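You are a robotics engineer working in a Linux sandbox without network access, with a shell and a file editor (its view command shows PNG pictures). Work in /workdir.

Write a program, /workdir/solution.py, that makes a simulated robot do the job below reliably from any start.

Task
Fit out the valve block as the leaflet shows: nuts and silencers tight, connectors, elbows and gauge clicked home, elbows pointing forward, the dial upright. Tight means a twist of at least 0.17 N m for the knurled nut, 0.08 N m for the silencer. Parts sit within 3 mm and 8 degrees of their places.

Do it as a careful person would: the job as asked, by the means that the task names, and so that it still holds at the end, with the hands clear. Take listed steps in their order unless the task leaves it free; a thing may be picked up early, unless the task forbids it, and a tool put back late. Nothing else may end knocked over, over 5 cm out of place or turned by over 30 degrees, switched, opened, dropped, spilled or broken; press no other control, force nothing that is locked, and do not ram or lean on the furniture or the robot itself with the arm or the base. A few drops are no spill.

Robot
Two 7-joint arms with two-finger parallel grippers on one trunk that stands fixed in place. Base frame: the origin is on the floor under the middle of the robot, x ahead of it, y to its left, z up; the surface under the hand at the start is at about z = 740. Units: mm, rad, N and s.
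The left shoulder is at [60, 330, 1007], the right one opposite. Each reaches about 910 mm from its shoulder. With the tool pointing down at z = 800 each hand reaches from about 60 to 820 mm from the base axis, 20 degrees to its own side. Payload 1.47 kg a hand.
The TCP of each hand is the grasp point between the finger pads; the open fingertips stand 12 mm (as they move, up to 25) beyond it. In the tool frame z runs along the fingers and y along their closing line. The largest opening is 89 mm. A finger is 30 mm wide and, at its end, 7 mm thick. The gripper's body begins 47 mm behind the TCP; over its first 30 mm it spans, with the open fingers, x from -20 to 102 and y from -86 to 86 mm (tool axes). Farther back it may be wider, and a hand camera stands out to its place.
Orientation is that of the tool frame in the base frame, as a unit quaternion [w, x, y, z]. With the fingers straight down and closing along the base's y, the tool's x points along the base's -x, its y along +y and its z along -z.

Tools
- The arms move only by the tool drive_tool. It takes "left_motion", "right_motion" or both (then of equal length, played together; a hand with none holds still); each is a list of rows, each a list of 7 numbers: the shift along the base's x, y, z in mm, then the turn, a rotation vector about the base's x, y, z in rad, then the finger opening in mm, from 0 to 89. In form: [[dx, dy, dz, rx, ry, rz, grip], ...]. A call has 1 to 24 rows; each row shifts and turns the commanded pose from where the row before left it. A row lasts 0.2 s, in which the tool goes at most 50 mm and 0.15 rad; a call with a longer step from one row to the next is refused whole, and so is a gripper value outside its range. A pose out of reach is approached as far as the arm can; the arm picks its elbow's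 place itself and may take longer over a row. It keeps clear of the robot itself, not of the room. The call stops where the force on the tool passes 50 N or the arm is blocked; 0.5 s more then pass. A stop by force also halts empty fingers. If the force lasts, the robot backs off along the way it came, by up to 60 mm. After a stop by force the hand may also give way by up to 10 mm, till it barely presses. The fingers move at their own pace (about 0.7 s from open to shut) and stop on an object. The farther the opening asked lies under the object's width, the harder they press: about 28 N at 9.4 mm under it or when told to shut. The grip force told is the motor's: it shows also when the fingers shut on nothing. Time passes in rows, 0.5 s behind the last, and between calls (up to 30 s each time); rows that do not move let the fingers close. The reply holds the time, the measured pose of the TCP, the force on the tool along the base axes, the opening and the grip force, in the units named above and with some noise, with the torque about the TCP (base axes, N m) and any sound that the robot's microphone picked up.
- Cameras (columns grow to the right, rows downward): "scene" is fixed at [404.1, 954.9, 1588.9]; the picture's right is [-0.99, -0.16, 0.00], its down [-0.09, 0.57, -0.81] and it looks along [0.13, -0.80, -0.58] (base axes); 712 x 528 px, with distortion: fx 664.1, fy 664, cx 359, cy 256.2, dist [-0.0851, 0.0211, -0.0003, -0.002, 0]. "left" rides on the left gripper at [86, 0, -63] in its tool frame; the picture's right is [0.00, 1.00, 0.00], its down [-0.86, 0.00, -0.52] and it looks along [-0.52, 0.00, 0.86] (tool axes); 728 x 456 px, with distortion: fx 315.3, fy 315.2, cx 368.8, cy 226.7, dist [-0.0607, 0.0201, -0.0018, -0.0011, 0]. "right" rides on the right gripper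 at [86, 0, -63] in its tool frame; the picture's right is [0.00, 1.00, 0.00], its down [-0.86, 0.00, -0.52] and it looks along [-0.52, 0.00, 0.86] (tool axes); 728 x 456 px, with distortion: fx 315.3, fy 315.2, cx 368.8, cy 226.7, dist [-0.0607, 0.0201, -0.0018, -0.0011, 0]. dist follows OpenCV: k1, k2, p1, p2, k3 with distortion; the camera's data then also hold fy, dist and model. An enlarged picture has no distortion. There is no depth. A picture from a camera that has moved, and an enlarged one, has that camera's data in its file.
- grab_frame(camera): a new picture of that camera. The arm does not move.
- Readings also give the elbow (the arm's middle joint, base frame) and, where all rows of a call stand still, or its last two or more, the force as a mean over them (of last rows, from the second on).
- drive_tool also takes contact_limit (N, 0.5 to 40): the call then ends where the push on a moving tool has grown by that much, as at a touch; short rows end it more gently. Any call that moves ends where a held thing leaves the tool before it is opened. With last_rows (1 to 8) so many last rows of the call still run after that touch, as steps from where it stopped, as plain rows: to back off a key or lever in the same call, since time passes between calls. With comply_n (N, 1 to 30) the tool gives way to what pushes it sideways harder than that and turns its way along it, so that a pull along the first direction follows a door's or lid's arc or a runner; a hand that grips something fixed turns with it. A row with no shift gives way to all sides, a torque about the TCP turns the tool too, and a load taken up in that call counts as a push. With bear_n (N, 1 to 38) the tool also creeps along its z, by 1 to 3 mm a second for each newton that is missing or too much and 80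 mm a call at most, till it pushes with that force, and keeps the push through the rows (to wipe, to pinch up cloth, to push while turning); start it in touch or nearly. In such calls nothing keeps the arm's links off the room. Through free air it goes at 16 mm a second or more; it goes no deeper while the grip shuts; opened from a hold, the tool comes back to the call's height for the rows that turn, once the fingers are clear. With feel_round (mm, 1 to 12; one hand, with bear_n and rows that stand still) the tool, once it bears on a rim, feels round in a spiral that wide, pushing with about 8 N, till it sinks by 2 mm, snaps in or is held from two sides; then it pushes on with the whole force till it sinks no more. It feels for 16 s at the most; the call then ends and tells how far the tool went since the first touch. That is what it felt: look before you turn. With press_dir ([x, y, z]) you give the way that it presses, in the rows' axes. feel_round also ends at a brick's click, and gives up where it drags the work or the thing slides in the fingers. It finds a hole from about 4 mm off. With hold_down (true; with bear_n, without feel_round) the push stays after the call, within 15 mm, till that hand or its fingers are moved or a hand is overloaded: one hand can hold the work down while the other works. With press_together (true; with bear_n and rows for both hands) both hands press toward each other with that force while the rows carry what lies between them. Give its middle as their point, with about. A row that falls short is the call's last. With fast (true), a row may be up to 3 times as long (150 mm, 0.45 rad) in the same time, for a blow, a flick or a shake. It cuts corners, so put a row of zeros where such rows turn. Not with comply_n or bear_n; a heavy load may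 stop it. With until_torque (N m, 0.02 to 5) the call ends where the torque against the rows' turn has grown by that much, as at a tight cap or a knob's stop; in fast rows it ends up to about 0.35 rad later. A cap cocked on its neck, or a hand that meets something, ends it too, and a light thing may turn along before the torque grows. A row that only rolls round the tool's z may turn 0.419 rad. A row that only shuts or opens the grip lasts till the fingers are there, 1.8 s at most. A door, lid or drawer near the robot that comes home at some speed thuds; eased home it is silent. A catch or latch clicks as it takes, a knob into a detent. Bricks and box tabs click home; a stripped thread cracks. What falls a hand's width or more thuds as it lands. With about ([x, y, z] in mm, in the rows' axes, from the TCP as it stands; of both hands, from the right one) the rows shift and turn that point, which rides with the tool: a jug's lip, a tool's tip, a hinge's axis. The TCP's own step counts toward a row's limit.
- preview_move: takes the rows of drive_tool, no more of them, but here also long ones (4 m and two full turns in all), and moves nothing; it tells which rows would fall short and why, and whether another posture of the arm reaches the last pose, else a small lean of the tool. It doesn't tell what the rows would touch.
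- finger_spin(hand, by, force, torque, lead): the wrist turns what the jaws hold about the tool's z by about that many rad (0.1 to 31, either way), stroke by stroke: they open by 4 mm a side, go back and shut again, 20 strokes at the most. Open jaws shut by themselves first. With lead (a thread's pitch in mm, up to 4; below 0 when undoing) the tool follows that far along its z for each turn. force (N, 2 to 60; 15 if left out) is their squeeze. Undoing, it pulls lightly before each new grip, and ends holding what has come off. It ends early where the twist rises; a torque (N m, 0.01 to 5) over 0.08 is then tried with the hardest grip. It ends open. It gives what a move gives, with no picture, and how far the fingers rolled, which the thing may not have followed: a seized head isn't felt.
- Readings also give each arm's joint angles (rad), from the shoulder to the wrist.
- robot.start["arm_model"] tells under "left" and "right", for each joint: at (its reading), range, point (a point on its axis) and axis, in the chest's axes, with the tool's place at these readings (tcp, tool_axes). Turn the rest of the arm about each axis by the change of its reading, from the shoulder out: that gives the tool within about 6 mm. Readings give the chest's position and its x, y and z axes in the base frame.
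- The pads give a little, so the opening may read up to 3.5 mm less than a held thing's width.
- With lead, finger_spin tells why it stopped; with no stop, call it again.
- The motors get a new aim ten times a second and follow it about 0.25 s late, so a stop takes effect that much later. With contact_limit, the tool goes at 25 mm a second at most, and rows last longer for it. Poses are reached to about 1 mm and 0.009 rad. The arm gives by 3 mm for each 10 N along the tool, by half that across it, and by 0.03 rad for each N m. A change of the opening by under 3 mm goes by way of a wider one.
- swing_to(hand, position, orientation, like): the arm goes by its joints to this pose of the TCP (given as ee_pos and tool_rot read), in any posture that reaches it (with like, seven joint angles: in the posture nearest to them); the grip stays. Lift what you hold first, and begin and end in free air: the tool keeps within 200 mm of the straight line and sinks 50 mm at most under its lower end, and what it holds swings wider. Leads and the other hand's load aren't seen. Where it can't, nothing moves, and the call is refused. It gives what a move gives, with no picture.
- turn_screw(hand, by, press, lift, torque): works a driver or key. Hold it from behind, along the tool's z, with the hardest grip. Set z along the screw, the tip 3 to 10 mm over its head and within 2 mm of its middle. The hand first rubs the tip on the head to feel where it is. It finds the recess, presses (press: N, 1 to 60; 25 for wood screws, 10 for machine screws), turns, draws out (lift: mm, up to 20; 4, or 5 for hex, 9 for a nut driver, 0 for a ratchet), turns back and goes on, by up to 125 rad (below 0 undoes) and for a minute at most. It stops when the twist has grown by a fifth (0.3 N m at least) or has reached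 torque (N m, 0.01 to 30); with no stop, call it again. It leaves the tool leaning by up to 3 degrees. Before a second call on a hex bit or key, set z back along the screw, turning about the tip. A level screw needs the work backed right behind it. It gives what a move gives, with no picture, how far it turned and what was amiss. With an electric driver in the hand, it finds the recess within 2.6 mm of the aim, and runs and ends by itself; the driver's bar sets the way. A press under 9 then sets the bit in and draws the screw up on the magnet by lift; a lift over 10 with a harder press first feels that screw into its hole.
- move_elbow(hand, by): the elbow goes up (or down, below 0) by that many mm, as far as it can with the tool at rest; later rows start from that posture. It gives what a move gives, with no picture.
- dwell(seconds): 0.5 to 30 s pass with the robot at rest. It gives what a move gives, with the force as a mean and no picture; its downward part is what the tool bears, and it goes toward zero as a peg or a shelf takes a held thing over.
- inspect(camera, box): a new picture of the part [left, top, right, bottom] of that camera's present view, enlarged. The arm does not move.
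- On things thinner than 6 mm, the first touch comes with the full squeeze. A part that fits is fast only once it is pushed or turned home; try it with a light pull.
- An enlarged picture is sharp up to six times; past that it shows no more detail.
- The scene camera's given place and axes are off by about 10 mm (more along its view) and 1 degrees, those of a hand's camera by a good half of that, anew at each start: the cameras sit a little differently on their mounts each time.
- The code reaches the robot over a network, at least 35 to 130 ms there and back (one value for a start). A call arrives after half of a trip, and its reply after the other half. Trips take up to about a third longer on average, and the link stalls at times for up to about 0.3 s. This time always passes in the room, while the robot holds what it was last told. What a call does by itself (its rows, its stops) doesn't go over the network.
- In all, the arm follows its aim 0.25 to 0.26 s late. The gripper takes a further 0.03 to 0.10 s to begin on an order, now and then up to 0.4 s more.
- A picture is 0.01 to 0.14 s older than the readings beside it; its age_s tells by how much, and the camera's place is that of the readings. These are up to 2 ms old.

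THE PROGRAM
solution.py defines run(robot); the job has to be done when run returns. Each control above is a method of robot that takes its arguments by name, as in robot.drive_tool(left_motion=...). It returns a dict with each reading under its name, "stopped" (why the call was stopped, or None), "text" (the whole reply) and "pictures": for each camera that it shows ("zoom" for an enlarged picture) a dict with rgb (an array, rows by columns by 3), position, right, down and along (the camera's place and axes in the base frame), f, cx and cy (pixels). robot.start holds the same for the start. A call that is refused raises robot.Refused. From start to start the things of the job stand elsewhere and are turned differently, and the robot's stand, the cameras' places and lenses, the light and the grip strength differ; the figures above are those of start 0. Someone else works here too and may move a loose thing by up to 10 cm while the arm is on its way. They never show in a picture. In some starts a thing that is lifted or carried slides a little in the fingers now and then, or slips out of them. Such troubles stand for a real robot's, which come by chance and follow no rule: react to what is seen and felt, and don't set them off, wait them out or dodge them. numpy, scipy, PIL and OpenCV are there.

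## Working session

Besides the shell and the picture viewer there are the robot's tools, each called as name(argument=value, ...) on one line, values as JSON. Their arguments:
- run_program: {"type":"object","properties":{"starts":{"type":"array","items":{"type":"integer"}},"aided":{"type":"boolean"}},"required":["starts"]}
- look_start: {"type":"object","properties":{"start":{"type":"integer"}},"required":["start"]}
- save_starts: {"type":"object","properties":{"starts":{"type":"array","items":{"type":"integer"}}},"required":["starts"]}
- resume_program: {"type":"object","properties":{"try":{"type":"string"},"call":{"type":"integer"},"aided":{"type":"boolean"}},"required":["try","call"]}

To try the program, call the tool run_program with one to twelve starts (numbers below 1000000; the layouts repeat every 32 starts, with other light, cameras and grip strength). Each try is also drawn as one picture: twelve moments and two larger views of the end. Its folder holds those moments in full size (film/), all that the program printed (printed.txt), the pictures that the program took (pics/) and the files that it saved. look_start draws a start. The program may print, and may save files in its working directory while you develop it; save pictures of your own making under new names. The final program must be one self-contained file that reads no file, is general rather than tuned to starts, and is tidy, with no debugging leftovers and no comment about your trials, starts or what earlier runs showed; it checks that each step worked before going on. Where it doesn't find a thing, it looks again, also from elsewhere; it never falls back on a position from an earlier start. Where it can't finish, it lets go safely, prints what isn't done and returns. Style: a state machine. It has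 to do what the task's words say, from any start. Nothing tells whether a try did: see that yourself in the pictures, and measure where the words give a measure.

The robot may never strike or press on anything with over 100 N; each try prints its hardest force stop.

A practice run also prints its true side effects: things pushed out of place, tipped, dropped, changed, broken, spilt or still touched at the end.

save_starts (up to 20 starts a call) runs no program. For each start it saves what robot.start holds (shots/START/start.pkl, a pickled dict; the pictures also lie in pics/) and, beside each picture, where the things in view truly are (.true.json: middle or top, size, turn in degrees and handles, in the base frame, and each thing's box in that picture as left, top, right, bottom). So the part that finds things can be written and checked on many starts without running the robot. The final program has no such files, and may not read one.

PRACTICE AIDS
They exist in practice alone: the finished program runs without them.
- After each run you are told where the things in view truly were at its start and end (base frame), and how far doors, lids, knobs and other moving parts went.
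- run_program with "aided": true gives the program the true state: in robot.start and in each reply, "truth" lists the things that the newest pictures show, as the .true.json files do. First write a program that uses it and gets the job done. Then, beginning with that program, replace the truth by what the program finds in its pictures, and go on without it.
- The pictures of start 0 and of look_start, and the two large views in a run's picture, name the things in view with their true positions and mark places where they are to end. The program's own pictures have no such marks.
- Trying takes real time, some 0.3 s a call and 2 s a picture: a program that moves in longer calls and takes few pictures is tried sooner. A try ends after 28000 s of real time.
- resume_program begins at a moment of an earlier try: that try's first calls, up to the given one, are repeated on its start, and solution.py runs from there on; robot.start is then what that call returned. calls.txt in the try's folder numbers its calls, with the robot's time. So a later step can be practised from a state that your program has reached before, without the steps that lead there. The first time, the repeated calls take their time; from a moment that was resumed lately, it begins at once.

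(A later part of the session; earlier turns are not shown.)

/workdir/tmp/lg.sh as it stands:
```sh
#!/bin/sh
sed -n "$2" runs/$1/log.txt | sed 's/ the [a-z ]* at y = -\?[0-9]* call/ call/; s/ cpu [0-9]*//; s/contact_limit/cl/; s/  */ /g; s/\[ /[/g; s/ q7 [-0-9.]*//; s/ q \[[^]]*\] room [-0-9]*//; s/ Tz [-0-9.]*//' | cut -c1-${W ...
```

```bash
cd /workdir && cat src/l_world.py src/o_scout.py src/h_layout.py
```

```text
# --------------------------------------------------------------------------- what stands where

class World:
    """What is known of the bench: the furnishings, and the parts that are not in a hand."""

    def __init__(self):
        self.leaflet, self.trays, self.ground, self.bare = None, {}, None, None
        self.parts = []
        self.overview_key, self.overview_relief = None, None

    def tall(self):
        """What the arms must keep away from. Till the leaflet is found, it may stand anywhere behind the block."""
        leaflets = [self.leaflet] if self.leaflet is not None else [shift(110, y, BENCH_Z) for y in (-120, 300)]
        return [(ROOM, HERE)] + [(LEAFLET, pose) for pose in leaflets]

    def furnishings(self):
        trays = [(TRAYS[colour], pose) for colour, pose in self.trays.items()]
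        return [(BENCH, HERE), (FIXTURE, HERE), (BYSTANDERS, HERE)] + self.tall() + trays

    def items(self, without=()):
        return self.furnishings() + [part.item for part in self.parts if part not in without]

    def loose(self, kind=None):
        return [part for part in self.parts if part.seat is None and kind in (None, part.kind)]

    def overview(self):
        """A coarse relief for moves through the air. It allows for a loose part at any place."""
        fitted = [part.item for part in self.parts if part.seat]
        if self.overview_key != len(fitted):
            self.overview_key = len(fitted)
            self.overview_relief = Relief([(FIXTURE, HERE), (BYSTANDERS, HERE)] + fitted, (0, 0), 640, 6.0, BENCH_Z + 56)
        return self.overview_relief

    def lay_out(self, views):
        """Finds the leaflet and the trays."""
        leaflet = find_leaflet(views)
        self.leaflet = self.leaflet if leaflet is None else leaflet
        for colour in TRAYS:
            pose = find_tray(views, colour)
            if pose is not None:
                self.trays[colour] = pose
        self.ground = Relief([(FIXTURE, HERE)] + [(TRAYS[colour], pose) for colour, pose in self.trays.items()],
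                             (0, 60), 500, 2.0)
        self.bare = Relief(self.furnishings()[1:], (0, 50), 600, 1.5)

    def relief(self, without=()):
        """A fine relief for work close to things."""
        return self.bare.plus(part.item for part in self.parts if part not in without)

    def headroom(self, tool, opening, load=None):
        """How far the tool must rise for the pads and their load to be clear over all that is near them."""
        points = pad_points(round(opening))
        points = apply(tool, points if load is None else np.vstack([points, load]))
        relief = Relief(self.items(), tool[:3, 3], 90, 1.5)
        tops = relief.at(points, 9)
        return max((tops - points[:, 2])[tops < 100].max(initial=-9) + 7, 0)

    def update(self, views, centre, radius, target=None, held=()):
        """Brings the loose parts round a point up to date. A target is measured anew, and given back if still there."""
        fixed = self.items(without=self.loose())
        evidence = [Evidence(view, fixed) for view in views]
        scores = {part: agreement(part.kind, part.pose, best_views(evidence, part.heart, 3))
                  for part in self.loose() if part is not target and norm(part.heart - centre) < radius + 80}
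        self.parts = [part for part in self.parts if part is not target and (scores.get(part) or 1) > 0.05]
        confirmed = [part for part in self.loose() if scores.get(part)]
        self.paint(evidence, [part for part in self.loose() if part in scores])
        if target:
            near = best_views(evidence, target.heart, 3)
            again = near and find_at(target.kind, target.heart, near, self.ground, self.items(), target)
            target = again if again and again.likely else None
            if target:
                self.parts.append(target)
                confirmed.append(target)
                self.paint(evidence, [target])
        spots = self.spots(centre, radius)
        for kind in KINDS.values():
            self.add_finds(kind, evidence, spots, confirmed, kind.count - sum(part.kind is kind for part in held))
        return target

    def spots(self, centre, radius):
        """A grid of points on the ground round a point."""
        xs, ys = (np.arange(max(middle - radius, low), min(middle + radius, high), 3.0)
                  for middle, low, high in zip(centre, (-272, -402), (340, 560)))
        spots = level_grid(xs, ys, 0)
        spots[..., 2] = self.ground.at(spots)
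        return spots

    def add_finds(self, kind, evidence, spots, confirmed, count):
        """Adds the parts that the views newly show. One too many means that a part out of sight was moved here."""
        room = count - sum(part.kind is kind and bool(part.seat or part in confirmed) for part in self.parts)
        finds = find_all(kind, evidence, spots, self.ground, self.items(), room + 2)[:room] if room > 0 else []
        for find in finds:
            if sum(part.kind is kind for part in self.parts) >= count:
                if find.support < 0.75:
                    continue
                unseen = [part for part in self.loose(kind) if part not in confirmed and part not in finds]
                self.parts.remove(min(unseen, key=lambda part: norm(part.heart - find.heart)))
            self.parts.append(find)
        self.paint(evidence, [find for find in finds if find in self.parts])

    @staticmethod
    def paint(evidence, parts):
        for seen in evidence if parts else ():
            seen.paint([part.item for part in parts])


# ------------------------------------------------------------------------------ looking about

def off_axis(cameras, point):
    return norm(np.cross(cameras[:, :3, 2], unit(point - cameras[:, :3, 3])))


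def facing(point, side):
    """A cost for cameras that favours a straight look at a point from one side."""
    return lambda cameras: 3 * norm(unit(cameras[:, :3, 3] - point) - side) + 2 * off_axis(cameras, point)


class Scout:
    """Finds out with the hand cameras where everything is."""

    def __init__(self, world, pilot):
        self.world, self.pilot = world, pilot

    def nearest_first(self, point):
        return self.pilot.arms[::-1] if point[1] > 170 else self.pilot.arms

    def view_by_either(self, point, span, distances, cost):
        return next(filter(None, (self.pilot.look(arm, point, span, distances, cost) for arm in self.nearest_first(point))), None)

    def top_view(self, arm, point, span=330, distance=300):
        return self.pilot.look(arm, np.array(point, float), span, (distance, distance + 40),
                               lambda cameras: facing(point, Z)(cameras) + np.abs(cameras[:, 0, 0]))

    def slant_view(self, arm, yaw, lean):
        """The block and the rack, seen with the tool turned and leant by about so much."""
        point = np.array([-65.0, 20 + 40 * arm.side, 0])
        wanted = turn(arm.side * yaw * Z) @ turn(lean * Y) @ DOWN @ CAMERA_IN_TOOL
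        return self.pilot.look(arm, point, 280, (260,), lambda cameras: (
            3 * norm(turn_of(cameras @ inverse(wanted))) + 2 * off_axis(cameras, point)))

    def close_views(self, point, count, span=110):
        """Near views of a point from different sides, past what stands round it."""
        relief, views = self.world.relief(), []

        def cost(cameras):
            lines = unit(cameras[:, :3, 3] - point)
            blocked = ~relief.clears(point + lines[:, None] * np.arange(35, 110, 8)[:, None], 7.5, 0)
            alike = sum(np.abs(lines[:, :2] @ unit(view.eye - point)[:2]) for view in views)
            return (2 * off_axis(cameras, point) + 4 * np.abs(lines[:, 2] - 0.85) + 2 * blocked + 4 * alike
                    + 0.004 * norm(cameras[:, :3, 3] - point) + CHANCE.uniform(0, 0.1, len(cameras)))

        for _ in range(count):
            views += filter(None, [self.view_by_either(point, span, (180, 220, 270), cost)])
        return views

    def sweep(self, arm, jitter=0.0):
        """Views from above of the arm's half of the bench."""
        rows = (100, 300) if arm.side > 0 else (-100, -290)
        spots = [(x, y, BENCH_Z) for k, y in enumerate(rows) for x in (-170, -30, 110)[::1 - 2 * k]]
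        views = [self.top_view(arm, spot + CHANCE.uniform(-jitter, jitter, 3) * (1, 1, 0)) for spot in spots]
        return list(filter(None, views))

    def find_block(self):
        """Puts the block's frame roughly in place."""
        arms = self.pilot.arms
        views = itertools.chain((arm.first_picture() for arm in arms),
                                (self.top_view(arm, (-60, y, 0), 500, 380) for arm in arms for y in (0, 120, -120)))
        fit = next(filter(None, (view and sight_fixture(view, 200) for view in views)), None)
        if not fit:
            raise Setback("the valve block is not in sight")
        base = inverse(shift(*fit.pose[:2, 3]) @ turn(heading(fit.pose[:3, 0]) * Z)) @ arms[0].base
        for arm in arms:
            arm.set_stand(base, arm.mount)

    def survey(self):
        """Calibrates the cameras on the block, and finds the leaflet, the trays and the parts."""
        self.find_block()
        slant, steep, sightings = [], [], []
        for arm in self.pilot.arms:
            for count, (yaw, lean) in enumerate(((0, 0.04), (1.57, 0.54), (3.14, 0.24), (4.6, 0.24), (0.8, 0.3), (2.3, 0.3))):
                if count < 4 or sum(view.arm is arm for view, _ in sightings) < 3:
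                    view = self.slant_view(arm, yaw, lean)
                    slant += filter(None, [view])
                    sightings += self.sightings([view])
            if not any(view.arm is arm for view, _ in sightings):
                raise Setback(f"the {arm.hand} camera does not see the valve block")
            steep += self.sweep(arm)
        calibrate(sightings + self.sightings(steep), self.pilot.arms)
        for arm in self.pilot.arms:
            arm.tint = camera_tint([view for view in slant + steep if view.arm is arm])
        for view in slant + steep:
            view.settle()
        self.world.lay_out(steep)
        self.world.update(slant + steep, np.zeros(3), 600)

    @staticmethod
    def sightings(views):
        fits = [(view, sight_fixture(view, 30)) for view in views if view]
        return [(view, fit) for view, fit in fits if fit]

    def read_leaflet(self):
        """The elbows' colours, from left to right."""
        if self.world.leaflet is None:
            raise Setback("the leaflet is not in sight")
        point = apply(self.world.leaflet, ELBOWS_ON_PAGE.mean(0))
        for yaw in (0, 0.5, -0.5):
            side = apply(turn((yaw + CHANCE.uniform(-0.2, 0.2)) * Z), (-0.62, 0, 0.78))
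            view = self.view_by_either(point, 160, (260, 320), facing(point, side))
            colours = view and read_elbow_colours(view, self.world.leaflet)
            if colours:
                return colours
        raise Setback("the leaflet cannot be read")

    def search(self, kind, places):
        """Looks for a part of a kind: round some places first, then all over the bench."""
        known = len(self.world.loose(kind))
        for place in places:
            place = np.array([*place[:2], BENCH_Z])
            view = next(filter(None, (self.top_view(arm, place) for arm in self.nearest_first(place))), None)
            if view:
                self.world.update([view], place, 220)
            if len(self.world.loose(kind)) > known:
                return
        self.world.update([view for arm in self.pilot.arms for view in self.sweep(arm, 45)], np.zeros(3), 600)


# ----------------------------------------------------------------- the trays and the leaflet

def place_by_colour(views, colour, template, x_range, yaws):
    """Where on the bench a template of +1 (this colour) and -1 (any other) fits best, and how well."""
    cell = 3.0
    xs, ys = np.arange(*x_range, cell), np.arange(-560, 700, cell)
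    grid = level_grid(xs, ys, BENCH_Z + 6)
    votes, counts = np.zeros((2, len(xs), len(ys)), np.float32)
    for view in views:
        seen = view.sample(view.clear, grid)
        votes += seen * np.sign(LIKENESS[PALETTE.index(colour), tone_codes(view.sample(view.rgb, grid), view.tint)] - STRAY)
        counts += seen
    votes /= np.maximum(counts, 1)
    offsets = level_grid(*[cell * np.arange(-76, 77)] * 2, 0)
    best = -1.0, None
    for yaw in yaws:
        kernel = np.float32(template(*np.moveaxis(apply(turn(-yaw * Z), offsets)[..., :2], -1, 0)))
        scores = cv2.filter2D(votes, -1, kernel / np.abs(kernel).sum(), borderType=cv2.BORDER_CONSTANT)
        i, j = np.unravel_index(scores.argmax(), scores.shape)
        if scores[i, j] > best[0]:
            best = scores[i, j], shift(xs[i], ys[j], BENCH_Z) @ turn(yaw * Z)
    return best


def fit_on_bench(shape, found, views):
    score, pose = found
    if score < 0.45:
        return None
    return fit_edges(shape, pose, views, (4, 2.5, 1.5), [4, 4, 0.01, 1e-4, 1e-4, 0.04], 400, [(FIXTURE, HERE)]).pose


def find_tray(views, colour):
    def template(x, y):
        outside = np.maximum(np.abs(x) - 120, np.abs(y) - 67)
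        return -np.sign(outside) * (np.abs(outside) < 12)

    found = place_by_colour(views, colour, template, (-300, 300), np.radians(np.arange(-90, 90, 3)))
    return fit_on_bench(TRAYS[colour], found, views)


def find_leaflet(views):
    def template(x, y):
        outside = np.maximum(-x, np.abs(y) - 210)
        return -np.sign(outside) * (outside < 15) * (x < 15)

    found = place_by_colour(views, "white", template, (60, 330), np.radians(np.arange(-30, 30, 1.5)))
    return fit_on_bench(LEAFLET, found, views)


def read_elbow_colours(view, leaflet):
    """The elbows' colours from left to right, as the leaflet's view from above has them. None if unclear."""
    patch = np.array(list(itertools.product(np.arange(-3, 3.1), repeat=2))) @ PAGE[:3, 1:3].T
    best, colours = 0.2, None
    for slip in itertools.product(np.arange(-24, 25, 2), np.arange(-9, 10, 3)):
        points = apply(leaflet, ELBOWS_ON_PAGE[:, None] + patch + PAGE[:3, 1:3] @ slip)
        _, red, blue = tones(view.sample(view.rgb, points), view.tint)
        redness = (np.sign(red - blue) * (np.abs(red - blue - 0.1) > 0.6) * view.shows(view.project(points))).mean(1)
        if np.abs(redness).min() > best and (redness > 0).sum() == 2:
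            best, colours = np.abs(redness).min(), ["red" if value > 0 else "blue" for value in redness]
    return colours
```

```bash
cd /workdir && cat src/c_zkinds.py src/l_find.py
```

```text
@dataclass
class Hold:
    """A way to take a part between the pads."""
    middle: tuple       # the point midway between the pads
    width: float
    turns: list         # of the tool, before it is tilted about its closing line
    depths: tuple       # how far the fingertips may reach past the middle, the best first


class Kind:
    """A kind of part: its shape, how many there are, and how it can lie still."""

    SIDES = sphere_points(200).astype(np.float32)

    def __init__(self, name, shape, count, colours, rests, sides, period, holds, holes=()):
        self.name, self.shape, self.count = name, shape, count
        self.colours = colours          # those by which it is noticed
        self.rests = rests              # turns with which it commonly stands or lies on a level face
        self.sides = sides              # turns that lay it down
        self.period = period            # the turn about z after which it looks the same, 0 if round
        self.holds = holds              # see Hold
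        self.holes = holes              # radii of the rack's holes that take its stem; without any, it has a flat foot
        self.stem = -shape.corners[:, 2].min()
        self.proud = max(self.stem - HOLE_DEPTH, 0)     # how much of the stem then stays out of the hole

    def looks(self):
        """From each of SIDES: points spread over what shows of the part, their colours, and its area."""
        shape, steps = self.shape, np.linspace(-1, 1, 29) * self.shape.radius
        screen = level_grid(steps, steps, 0).reshape(-1, 3)
        palette = np.array([PALETTE.index(solid.colour) for solid in shape.solids])
        points, colours, areas = [], [], []
        for side in self.SIDES:
            eye, through = shape.centre + 250 * side, shape.centre + apply(align(Z, side), screen)
            solids, depths = shape.cast(eye, through)
            hits = np.flatnonzero(solids >= 0)
            areas.append(len(hits) * (steps[1] - steps[0]) ** 2)
            hits = hits[np.linspace(0, len(hits) - 1, 56).round().astype(int)]
            points.append(eye + (through[hits] - eye) * depths[hits, None])
            colours.append(palette[solids[hits]])
        return np.float32(points), np.array(colours), np.float32(areas)

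    def heart(self):
        """The middle of what shows the colours by which the part is noticed."""
        points, colours, _ = self.looks
        return points[np.isin(colours, [PALETTE.index(colour) for colour in self.colours])].mean(0)

    def points(self):
        """Points all over it."""
        return skin([solid.corners for solid in self.shape.solids], 7)

    def tips(self):
        """The corners that the part can rest on."""
        return np.float32(self.shape.corners[np.unique((self.SIDES @ self.shape.corners.T).argmax(1))])


UPRIGHT, ON_BACK, UPSIDE_DOWN = (turn(k * math.pi / 2 * Y) for k in (0, 1, 2))
ON_SIDES = [turn(k * math.pi / 2 * X) for k in (1, -1)]
ALL_ROUND = [turn(k * math.pi / 12 * Z) @ DOWN for k in range(24)]
ALONG_X, ALONG_Y, ALONG_Z = ALL_ROUND[6::12], ALL_ROUND[::12], [side @ DOWN for side in ON_SIDES]
ON_RIM = [ON_BACK @ turn(k * math.pi / 12 * Z) for k in range(24)]
ON_FLANKS = ON_SIDES + [ON_BACK]
ELBOW_HOLDS = [Hold((-2, 0, 12.5), 14, ALONG_Y, (8, 5, 1)), Hold((-6.3, 0, 17), 26.6, ALONG_X, (4.5, 2.5, 1)),
               Hold((0, 0, 4.65), 34.7, ALONG_Z, (5, 3)), Hold((0, 0, -8), 6, ALL_ROUND[::2], (4.5, 2.5)),
               Hold((-13.5, 0, 14.6), 12.5, [turn(k * math.pi / 6 * X) @ DOWN for k in range(12)], (4.5, 2.5))]
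KINDS = {kind.name: kind for kind in (
    Kind("coil", COIL, 4, ["black"], [UPRIGHT], ON_FLANKS, 2 * math.pi,
         [Hold((-3, 0, 22), 30, ALONG_Y, (10, 4)), Hold((0, 0, 27), 30, ALONG_X, (5.5, 1)),
          Hold((0, 0, 17), 34, ALONG_Z, (8, 2)), Hold((-13.5, 0, 7), 57, ALONG_X, (4, 1))]),
    Kind("gauge", GAUGE, 1, ["black", "white"], [UPRIGHT], ON_RIM, 2 * math.pi,
         [Hold((0, 0, 7.5), 40, ALL_ROUND, (5.5, 3.5))], (4.7, 5.3)),
    Kind("nut", NUT, 4, ["brass"], [UPRIGHT], ON_RIM, 0, [Hold((0, 0, 8), 24.5, ALL_ROUND, (5, 3, 1))]),
    *(Kind(colour + " elbow", elbow_shape(colour), 2, [colour], ON_SIDES + [UPSIDE_DOWN], ON_FLANKS, 2 * math.pi,
           ELBOW_HOLDS, (3.7,)) for colour in ("red", "blue")),
    Kind("silencer", SILENCER, 2, ["white"], [UPRIGHT], ON_RIM, 0, [Hold((0, 0, 23), 18, ALL_ROUND, (9, 5))], (5.3,)),
    Kind("connector", CONNECTOR, 4, ["grey"], [UPRIGHT], ON_RIM[::6], math.pi / 2,
         [Hold((0, 0, 13), 22, ALONG_X + ALONG_Y, (9, 5, 1)), Hold((0, 0, 25.5), 12, ALL_ROUND[::2], (2.5,))]))}


@dataclass(eq=False)
class Seat:
    """A place on the block for a part."""
    kind: Kind
    pose: np.ndarray
    entry: float                # how far over its seat the part first touches
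    joint: str                  # "slide", "click" or "screw"
    torque: float = 0.0         # what a screwed part is tightened to, with a margin
    carrier: object = None      # the seat of the part that it sits on
    part: object = None         # what is fitted there
    fast: bool = False          # the part last brought there was heard to click home

    @property
    def place(self):
        """The pose, as the part below has come to sit."""
        return self.carrier.part.pose @ inverse(self.carrier.pose) @ self.pose if self.carrier else self.pose

    def has_entered(self, pose):
        """Whether a part at a pose stands on the seat's axis, and lower than where it first touches."""
        local = inverse(self.place) @ pose
        return norm(local[:2, 3]) < 2.5 and -3 < local[2, 3] < self.entry and local[2, 2] > 0.985

    def __str__(self):
        return f"the {self.kind.name} at y = {self.pose[1, 3]:.0f}"


def leaflet_steps(elbow_colours):
    """The seats, in the order of the leaflet's steps."""
    coils = [Seat(KINDS["coil"], shift(STEM_X, y), 45, "slide") for y in STATIONS]
    return ([Seat(KINDS["silencer"], shift(*at), 7, "screw", 0.13) for at in SILENCER_PORTS]
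            + coils
            + [Seat(KINDS["nut"], coil.pose @ shift(z=34), 11, "screw", 0.25, coil) for coil in coils]
            + [Seat(KINDS["connector"], coil.pose @ shift(-30, 0, 12), 6.8, "click", carrier=coil) for coil in coils]
            + [Seat(KINDS[colour + " elbow"], shift(PORT_X, y, PORT_HEIGHT), 12.7, "click")
               for y, colour in zip(STATIONS, elbow_colours)]
            + [Seat(KINDS["gauge"], shift(*GAUGE_PORT, 10), 12.3, "click")])


# ------------------------------------------------------------------------- finding the parts

CHANCE = np.random.default_rng(0)
ANY_TURNS = Rotation.from_quat(CHANCE.normal(size=(2500, 4))).as_matrix()
LEVEL_SPREAD = (3, 3, 0.5, 0.002, 0.002, 0.15)
FREE_SPREAD = (3, 3, 3, 0.15, 0.15, 0.15)
SEATED_SPREAD = (0.5, 0.5, 3, 0.003, 0.003, 0.15)


def coverage(kind, turns, centres, evidence):
    """For many placings of a part: the area by which it explains the views better, and the area in sight."""
    points, colours, areas = kind.looks
    turns, centres = np.float32(turns), np.float32(centres)
    gains, in_sight = np.zeros((2, len(turns)))
    for seen in evidence:
        sides = (np.einsum("nab,na->nb", turns, np.float32(seen.view.eye) - centres) @ kind.SIDES.T).argmax(1)
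        pixels, shown = seen.locate((points[sides] - kind.heart) @ turns.transpose(0, 2, 1) + centres[:, None])
        gains += areas[sides] * (seen.gain(colours[sides], pixels) * shown).mean(1)
        in_sight += areas[sides] * shown.mean(1)
    return gains, in_sight


def agreement(kind, pose, evidence):
    """How well a part at a pose explains the views, from -1 to 1. None where too little of it is in sight."""
    gains, in_sight = coverage(kind, pose[None, :3, :3], apply(pose, kind.heart)[None], evidence)
    return gains[0] / in_sight[0] if in_sight[0] > 0.55 * kind.looks[2].mean() else None


def depth_below(kind, turns):
    """How far a part reaches down from its heart."""
    return -((kind.tips - kind.heart) @ turns[:, 2].T).min(0)


def climb(kind, turns, centres, evidence, ground=None):
    """The best poses that a random search reaches from given placings. On a ground, they only slide and spin."""
    def settle(turns, centres):
        lowest = depth_below(kind, turns)
        if ground is None:
            centres[:, 2] = np.maximum(centres[:, 2], BENCH_Z - 0.5 + lowest)
        else:
            level = ground.at(centres)
            in_hole = (turns[:, 2, 2] > 0.9) & (level > RACK_TOP - 1)
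            centres[:, 2] = level + np.where(in_hole, kind.heart[2] + kind.proud, lowest)
        return coverage(kind, turns, centres, evidence)[0]

    tries = 20
    runners, free, steps = (30, np.ones(6), (3.5, 3, 2.5, 2, 1.5, 1.2, 0.8)) if ground is None else \
        (10, np.array([1, 1, 0, 0, 0, 1]), (3.5, 2.5, 1.6, 1.0))
    best = np.argsort(-settle(turns, centres))[:runners]
    for step in steps:
        moves = CHANCE.normal(size=(len(best), tries, 6)) * step * free
        moves[:, 0] = 0
        turns = Rotation.from_rotvec(moves[..., 3:].reshape(-1, 3) / 16).as_matrix() @ np.repeat(turns[best], tries, 0)
        centres = (centres[best, None] + moves[..., :3]).reshape(-1, 3)
        scores = settle(turns, centres)
        best = scores.reshape(-1, tries).argmax(1) + np.arange(0, len(scores), tries)
    return [frame(turns[k], centres[k] - turns[k] @ kind.heart) for k in best[np.argsort(-scores[best])]]


def difference(kind, pose, other):
    """How far the part at one pose is shifted and turned from the part at another, symmetry aside."""
    apart = norm(apply(pose, kind.shape.centre) - apply(other, kind.shape.centre))
    between = inverse(other) @ pose
    tilt = math.acos(np.clip(between[2, 2], -1, 1))
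    spin = wrap(heading((align(between[:3, 2], Z) @ between)[:3, 0]), kind.period) if kind.period else 0.0
    return apart, math.hypot(tilt, spin)


@dataclass(eq=False)
class Part:
    kind: Kind
    pose: np.ndarray
    level: bool = True          # it rests on a level face
    agreement: float = 1.0
    support: float = 1.0
    seat: object = None         # where it is fitted

    @property
    def heart(self):
        return apply(self.pose, self.kind.heart)

    @property
    def item(self):
        return self.kind.shape, self.pose

    @property
    def merit(self):
        return 0.6 * self.agreement + self.support + (0.07 if self.kind.holes else 0.2) * self.level

    @property
    def likely(self):
        return self.agreement > 0.12 and self.support > 0.62 and 0.6 * self.agreement + self.support > 0.85

    def intrudes(self, items):
        """Whether its body would stand inside something else."""
        points = self.kind.looks[0].reshape(-1, 3)[::37]
        return (distance_to(items, apply(self.pose, points[points[:, 2] > 0])) < -2.5).mean() > 0.03


def read_dial(pose, views):
    """The gauge's pose, turned about its axis so that the needle lies where the views show it."""
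    angles = np.radians(np.arange(360))
    spokes = np.arange(4, 12, 0.5)[:, None, None] * np.stack([np.cos(angles), np.sin(angles), 0 * angles], 1)
    points, redness = apply(pose, spokes + 16 * Z), np.zeros(360)
    for view in views:
        if unit(view.eye - pose[:3, 3]) @ pose[:3, 2] > 0.3:
            red = np.clip(tones(view.sample(view.rgb, points), view.tint)[1] - 0.15, 0, 0.6)
            redness += view.scale_at(pose[:3, 3]) * (red * view.shows(view.project(points))).mean(0)
    if redness.max() < 0.1:
        return pose
    weights = np.maximum(redness - redness.max() / 2, 0) * (np.cos(angles - angles[redness.argmax()]) > 0.97)
    return pose @ turn((np.angle(weights @ np.exp(1j * angles)) - NEEDLE) * Z)


def fit_part(kind, guess, views, *settings):
    fit = fit_edges(kind.shape, guess, views, *settings)
    if kind.shape is GAUGE:
        fit.pose = read_dial(fit.pose, views)
    return fit


def fit_in_hand(kind, held, view, width):
    """How a part sits between the pads: about as it was taken, unless the picture shows that it slid."""
    fingers, axes = [(finger_shape(width), view.tool)], np.kron(np.eye(2), view.tool[:3, :3])
    firm, slack = (axes @ np.diag(np.square(spread)) @ axes.T
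                   for spread in ((1.5, 0.5, 0.5, 0.004, 0.02, 0.02), (5, 0.5, 5, 0.004, 0.15, 0.02)))

    def fit(guess, spread, reaches=(2, 1.3, 0.8, 0.5, 0.3), count=300):
        return fit_part(kind, guess, [view], reaches, spread, count, fingers, True)

    taken, slid = fit(view.tool @ held, firm), fit(view.tool @ held, slack)
    if max(taken.support, slid.support) < 0.8:
        starts = [fit(view.tool @ shift(x, 0, z) @ turn(angle * Y) @ held, slack, (2.5, 1.5, 0.8), 120)
                  for x in range(-9, 10, 3) for z in (-3, 2, 7, 12) for angle in (-0.25, 0, 0.25)]
        slid = fit(max(starts, key=lambda start: start.support).pose, slack)
    return slid if slid.support > taken.support + 0.06 else taken


def sharpen(kind, pose, level, evidence, blockers):
    """The part that a rough pose leads to, made exact by its edges."""
    views = [seen.view for seen in evidence[:4]]
    fit = fit_part(kind, pose, views, (2, 1.3, 0.8, 0.5), LEVEL_SPREAD if level else FREE_SPREAD, 160, blockers)
    return Part(kind, fit.pose, level, agreement(kind, fit.pose, evidence) or -1.0, fit.support)


def find_at(kind, spot, evidence, ground, blockers, known=None):
    """The part that suits the views best near a spot. known: what was found there before."""
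    def placings(turns, reach):
        centres = spot + CHANCE.uniform(-reach, reach, (len(turns), 3)) * kind.shape.radius
        centres[:, 2] = ground.at(centres) + depth_below(kind, turns) + CHANCE.uniform(0, 6, len(turns))
        return turns, centres

    def convincing():
        return finds and max(find.merit for find in finds) > 1.3

    finds = [sharpen(kind, known.pose, known.level, evidence, blockers)] if known else []
    if not convincing():
        yaws = Rotation.from_rotvec(np.arange(500)[:, None] * Z * 2.4).as_matrix()
        turns = np.vstack([yaws @ rest[:3, :3] for rest in (UPRIGHT, *kind.rests)])
        finds.append(sharpen(kind, climb(kind, *placings(turns, 0.3), evidence[:3], ground)[0], True, evidence, blockers))
    if not convincing():
        poses = [find.pose for find in finds]
        for pose in climb(kind, *placings(ANY_TURNS, 0.2), evidence[:3]):
            if len(poses) < len(finds) + 3 and all(difference(kind, pose, other)[1] > 0.3 for other in poses[len(finds):]):
                poses.append(pose)
        finds += [sharpen(kind, pose, False, evidence, blockers) for pose in poses]
    return max(finds, key=lambda find: find.merit)


def hints(kind, evidence, spots):
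    """How strongly the views show the kind's colours, unexplained, over each of a grid of spots."""
    width = 0.2 * kind.looks[2].mean() ** 0.5 / norm(spots[1, 0, :2] - spots[0, 0, :2])
    layers = []
    for share in (0.5, 0.9):
        above = np.float32(spots + share * np.ptp(kind.tips @ kind.rests[0][2, :3]) * Z)
        gains, counts = np.zeros((2, *spots.shape[:2]), np.float32)
        for seen in evidence:
            pixels, shown = seen.locate(above)
            gains += shown * np.max([seen.gain(PALETTE.index(colour), pixels) for colour in kind.colours], 0)
            counts += shown
        layers.append(cv2.GaussianBlur(np.where(counts > 0, gains / np.maximum(counts, 1), -0.5), (0, 0), width))
    return np.max(layers, 0)


def best_views(evidence, point, count):
    """The views that show a point, the closest and steepest first."""
    around = np.float32(point + 12 * np.vstack([np.eye(3), -np.eye(3)[:2]]))
    shares = [seen.locate(around)[1].mean() for seen in evidence]
    order = sorted(range(len(evidence)), key=lambda k: -shares[k] ** 2 * evidence[k].view.scale_at(point)
                   * unit(evidence[k].view.eye - point)[2])
    return [evidence[k] for k in order[:count] if shares[k] > 0.5]


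def find_all(kind, evidence, spots, ground, blockers, tries):
    """The parts of a kind that the views show over some spots and that are not yet known, the best first."""
    strengths, finds = hints(kind, evidence, spots), []
    for _ in range(tries):
        cell = np.unravel_index(strengths.argmax(), strengths.shape)
        if strengths[cell] < 0.1:
            break
        near = best_views(evidence, spots[cell] + 12 * Z, 5)
        strengths[norm((spots - spots[cell])[..., :2]) < kind.shape.radius] = -1
        if near:
            find = find_at(kind, spots[cell], near, ground, blockers)
            if find.likely and not find.intrudes(blockers + [other.item for other in finds]):
                finds.append(find)
                strengths[norm((spots - find.heart)[..., :2]) < kind.shape.radius] = -1
    return sorted(finds, key=lambda find: -find.merit)
```

```bash
cd /workdir && W=190 tmp/lg.sh 021_start12 '800,880p' | grep -v swing; W=190 tmp/lg.sh 021_start12 '1112,1135p'; cat tmp/v.py tmp/z.py
```

```text
 510 drive r {'cl': 4} t1520 [-7.6 -81.3 40.2] rel [-0.26 -0.33 -0.27] F [-3.2 -1.3 -0.1] w 21.80 STOP row 6: | heard: snap
# click call 510
# release call 510
 511 drive r t1521 [-6.1 -80.9 40.9] F [-0.3 0.1 0.3] w 34.00 
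# check call 511
 512 drive r {'cl': 15} t1523 [-7.3 -81. 65.8] F [-1.1 -0.3 -0.1] w 34.00 
 514 drive r t1525 [-7.1 -81.1 82.6] F [-0.6 -0.4 -0.5] w 88.80 
 pic 515 r eye [81. -82. 144.] at [-2. -82. 23.]
 fit connector 1 0.95 0.64 [-0.17 0.21 -1.1 ] [0. -0.03 -0.96]
# choose call 515
# examine call 515
 pic 517 r eye [108. 112. 187.] at [69. 65. -23.]
 pic 519 r eye [72. 66. 196.] at [69. 65. -23.]
 fit blue elbow 2 0.98 0.60 [-0.02 -0.45 -0.13] [-0. -0.01 -0.15]
!! the blue elbow at y = 81: there is no way to take the part
# recover call 519
# choose call 519
# examine call 519
 pic 521 r eye [-74. -114. 136.] at [-134. -188. -17.]
 pic 523 r eye [-60. -248. 137.] at [-134. -188. -17.]
 fit blue elbow 2 0.85 0.48 [-0.02 -0.28 -0.56] [-2.69 -1.77 1.59]
 part [-133.97 -188.06 -17.01] tilt 59 False 0.86 0.85 move right drag 0 (0, 0) lean [0. 0.] tool [20.87 21.09 30.56] goal [-178.35 -184.37 -21.69]
# approach call 523
 524 drive r t1546 [-128.6 -192.6 74.2] F [0.3 -0.1 -1. ] w 0.10 
 pic 527 r eye [-219. -210. 89.] at [-134. -188. -17.]
 fit blue elbow 1 0.97 0.30 [0. 0.21 0.05] [0.69 -0.12 -1.87]
# drag call 528
 529 drive r {'cl': 2} t1553 [-134.4 -188.7 22.5] F [-0.3 -0.1 0.2] w 0.10 STOP row 4: 
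 530 drive r {'bear_n': 4} t1557 [-189.5 -187.5 15.5] F [0.1 0.2 -0.6] w 0.10 
 531 drive r {'cl': 15} t1559 [-189.5 -188.4 27.8] F [-0.2 -0.1 0.6] w 0.10 
# choose call 532
# examine call 532
 533 drive r t1561 [-189. -188.5 68.7] F [-0.2 -0.1 0. ] w 88.70 
 pic 535 r eye [-277. -222. 136.] at [-189. -188. -17.]
 pic 537 r eye [-155. -276. 135.] at [-189. -188. -17.]
 fit blue elbow 2 0.90 0.50 [-0.45 -0.34 0.44] [-3.91 3.67 -2.91]
 fit blue elbow 2 0.73 0.51 [1.9 -0.29 -0.64] [-2.19 -6.37 -2.06]
 fit blue elbow 2 0.64 0.49 [0.68 0.02 -1.3 ] [2.94 3.54 0.8 ]
!! the blue elbow at y = 81: the part is not where it was
# search call 537
 pic 539 r eye [-186. -189. 270.] at [-189. -188. -30.]
 pic 541 r eye [-172. -133. 310.] at [-175. -132. -30.]
 pic 543 r eye [-31. -118. 310.] at [-35. -117. -30.]
 pic 545 r eye [124. -74. 269.] at [121. -72. -30.]
 pic 547 r eye [153. -309. 270.] at [150. -307. -30.]
 pic 549 r eye [-67. -262. 309.] at [-70. -260. -30.]
 pic 551 r eye [-136. -248. 310.] at [-138. -247. -30.]
 pic 554 l eye [-192. 88. 310.] at [-189. 85. -30.]
 pic 556 l eye [1. 73. 271.] at [5. 71. -30.]
 pic 558 l eye [129. 62. 270.] at [133. 59. -30.]
 pic 560 l eye [136. 281. 311.] at [139. 278. -30.]
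 pic 562 l eye [0. 290. 310.] at [3. 288. -30.]
 pic 564 l eye [-162. 315. 309.] at [-159. 313. -30.]
# choose call 564
# examine call 564
# examine call 703
 704 swing r t1816 [68.2 57.7 105.6] F [0.2 -0.8 0.7] w 88.80 
 pic 705 r eye [79. 125. 188.] at [69. 64. -23.]
 706 swing r t1817 [62.9 24.1 98.2] F [0.1 -0.2 -0.1] w 88.80 
 pic 707 r eye [71. 67. 196.] at [69. 64. -23.]
 fit blue elbow 2 0.72 0.64 [0.13 -0.43 -0.84] [0.01 0. 1.13]
 fit blue elbow 2 0.68 0.65 [-0.94 -0.94 -0.61] [0. 0. 3.82]
 fit blue elbow 2 0.85 0.55 [0.02 -0.79 -4.06] [-2.01 2.53 -1.34]
 fit blue elbow 2 0.87 0.56 [-0.34 -0.39 -4.51] [-1.84 3. 0.73]
 fit blue elbow 2 0.92 0.54 [0.49 -0.16 -4.96] [4.41 2.08 -3.98]
 fit blue elbow 2 0.85 0.58 [0.08 -1.07 -8.04] [6.38 -12.9 4.67]
 fit blue elbow 2 0.62 0.63 [0.34 -0.78 -6.37] [12.04 0.85 -2.49]
!! the blue elbow at y = -27: there is no way to take the part
# recover call 707
# choose call 707
# examine call 707
 708 swing r t1822 [68.5 56.6 100.3] F [-0.5 1.2 -0.1] w 88.80 
 pic 709 r eye [79. 124. 183.] at [69. 63. -28.]
 710 swing r t1823 [63.4 22.9 93.4] F [-0.5 -0.6 0.5] w 88.80 
 pic 711 r eye [71. 66. 192.] at [69. 63. -28.]
 fit blue elbow 2 0.96 0.62 [0.61 0.31 3.14] [2.98 -0.93 -0. ]
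!! the blue elbow at y = -27: there is no way to take the part
# recover call 711
# choose call 711
# v.py run:call ... -> montage of the pictures with the last fit(s) made in each
exec(open('/workdir/tmp/lib.py').read())
ims=[]; R={}
for a in sys.argv[1:]:
    d,cs=a.split(':'); r=R.get(d) or R.setdefault(d,Run(d))
    for c in cs.split(','):
        c=min(k for k in r.views if k>=int(c)); v=r.view(c); im=(255*(v.rgb/255.)**0.6).astype('u1'); txt=''
        fs=[f for f in r.fits if f['calls'][0]==c and f['name']!='fixture']
        for f in sorted(fs,key=lambda f:-f['support'])[:1]:
            draw(v,[(KINDS[f['name']].shape,f['pose'])],in_hand=f['in_hand'],im=im,count=120); txt=' %.2f'%f['support']
        cv2.putText(im,'%s %d%s'%(d[4:],c,txt),(30,30),0,0.8,(255,255,0),2); ims.append(im)
mont(ims,'/workdir/tmp/m.png',3 if len(ims)>4 else 2,int(os.environ.get('W',520)),label=False)
# z.py run:call -> zoomed crops round the fitted part
exec(open('/workdir/tmp/lib.py').read())
ims=[]; R={}; S=int(os.environ.get('S',380))
for a in sys.argv[1:]:
    d,cs=a.split(':'); r=R.get(d) or R.setdefault(d,Run(d))
    for c in cs.split(','):
        c=min(k for k in r.views if k>=int(c)); v=r.view(c)
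        f=max([f for f in r.fits if f['calls'][0]==c and f['name']!='fixture'],key=lambda f:f['in_hand']+f['support']); sh=KINDS[f['name']].shape
        P=v.project(apply(f['pose'],sh.corners)); m=(P.min(0)+P.max(0))/2; k=S/(np.ptp(P,axis=0).max()*1.25)
        A=np.array([[k,0,S/2-k*m[0]],[0,k,S/2-k*m[1]]]); im=cv2.warpAffine((255*(v.rgb/255.)**0.7).astype('u1'),A,(S,S),flags=cv2.INTER_CUBIC)
        for p in v.project(outline(v,sh,f['pose'],200,in_hand=f['in_hand'])[0])*k+A[:,2]: cv2.circle(im,(int(p[0]*16),int(p[1]*16)),12,(255,0,255),-1,cv2.LINE_AA,4)
        cv2.putText(im,'%s %d %.2f'%(d[4:],c,f['support']),(5,20),0,0.6,(255,255,0),1); ims.append(im)
mont(ims,'/workdir/tmp/m.png',4,None,label=False)
```

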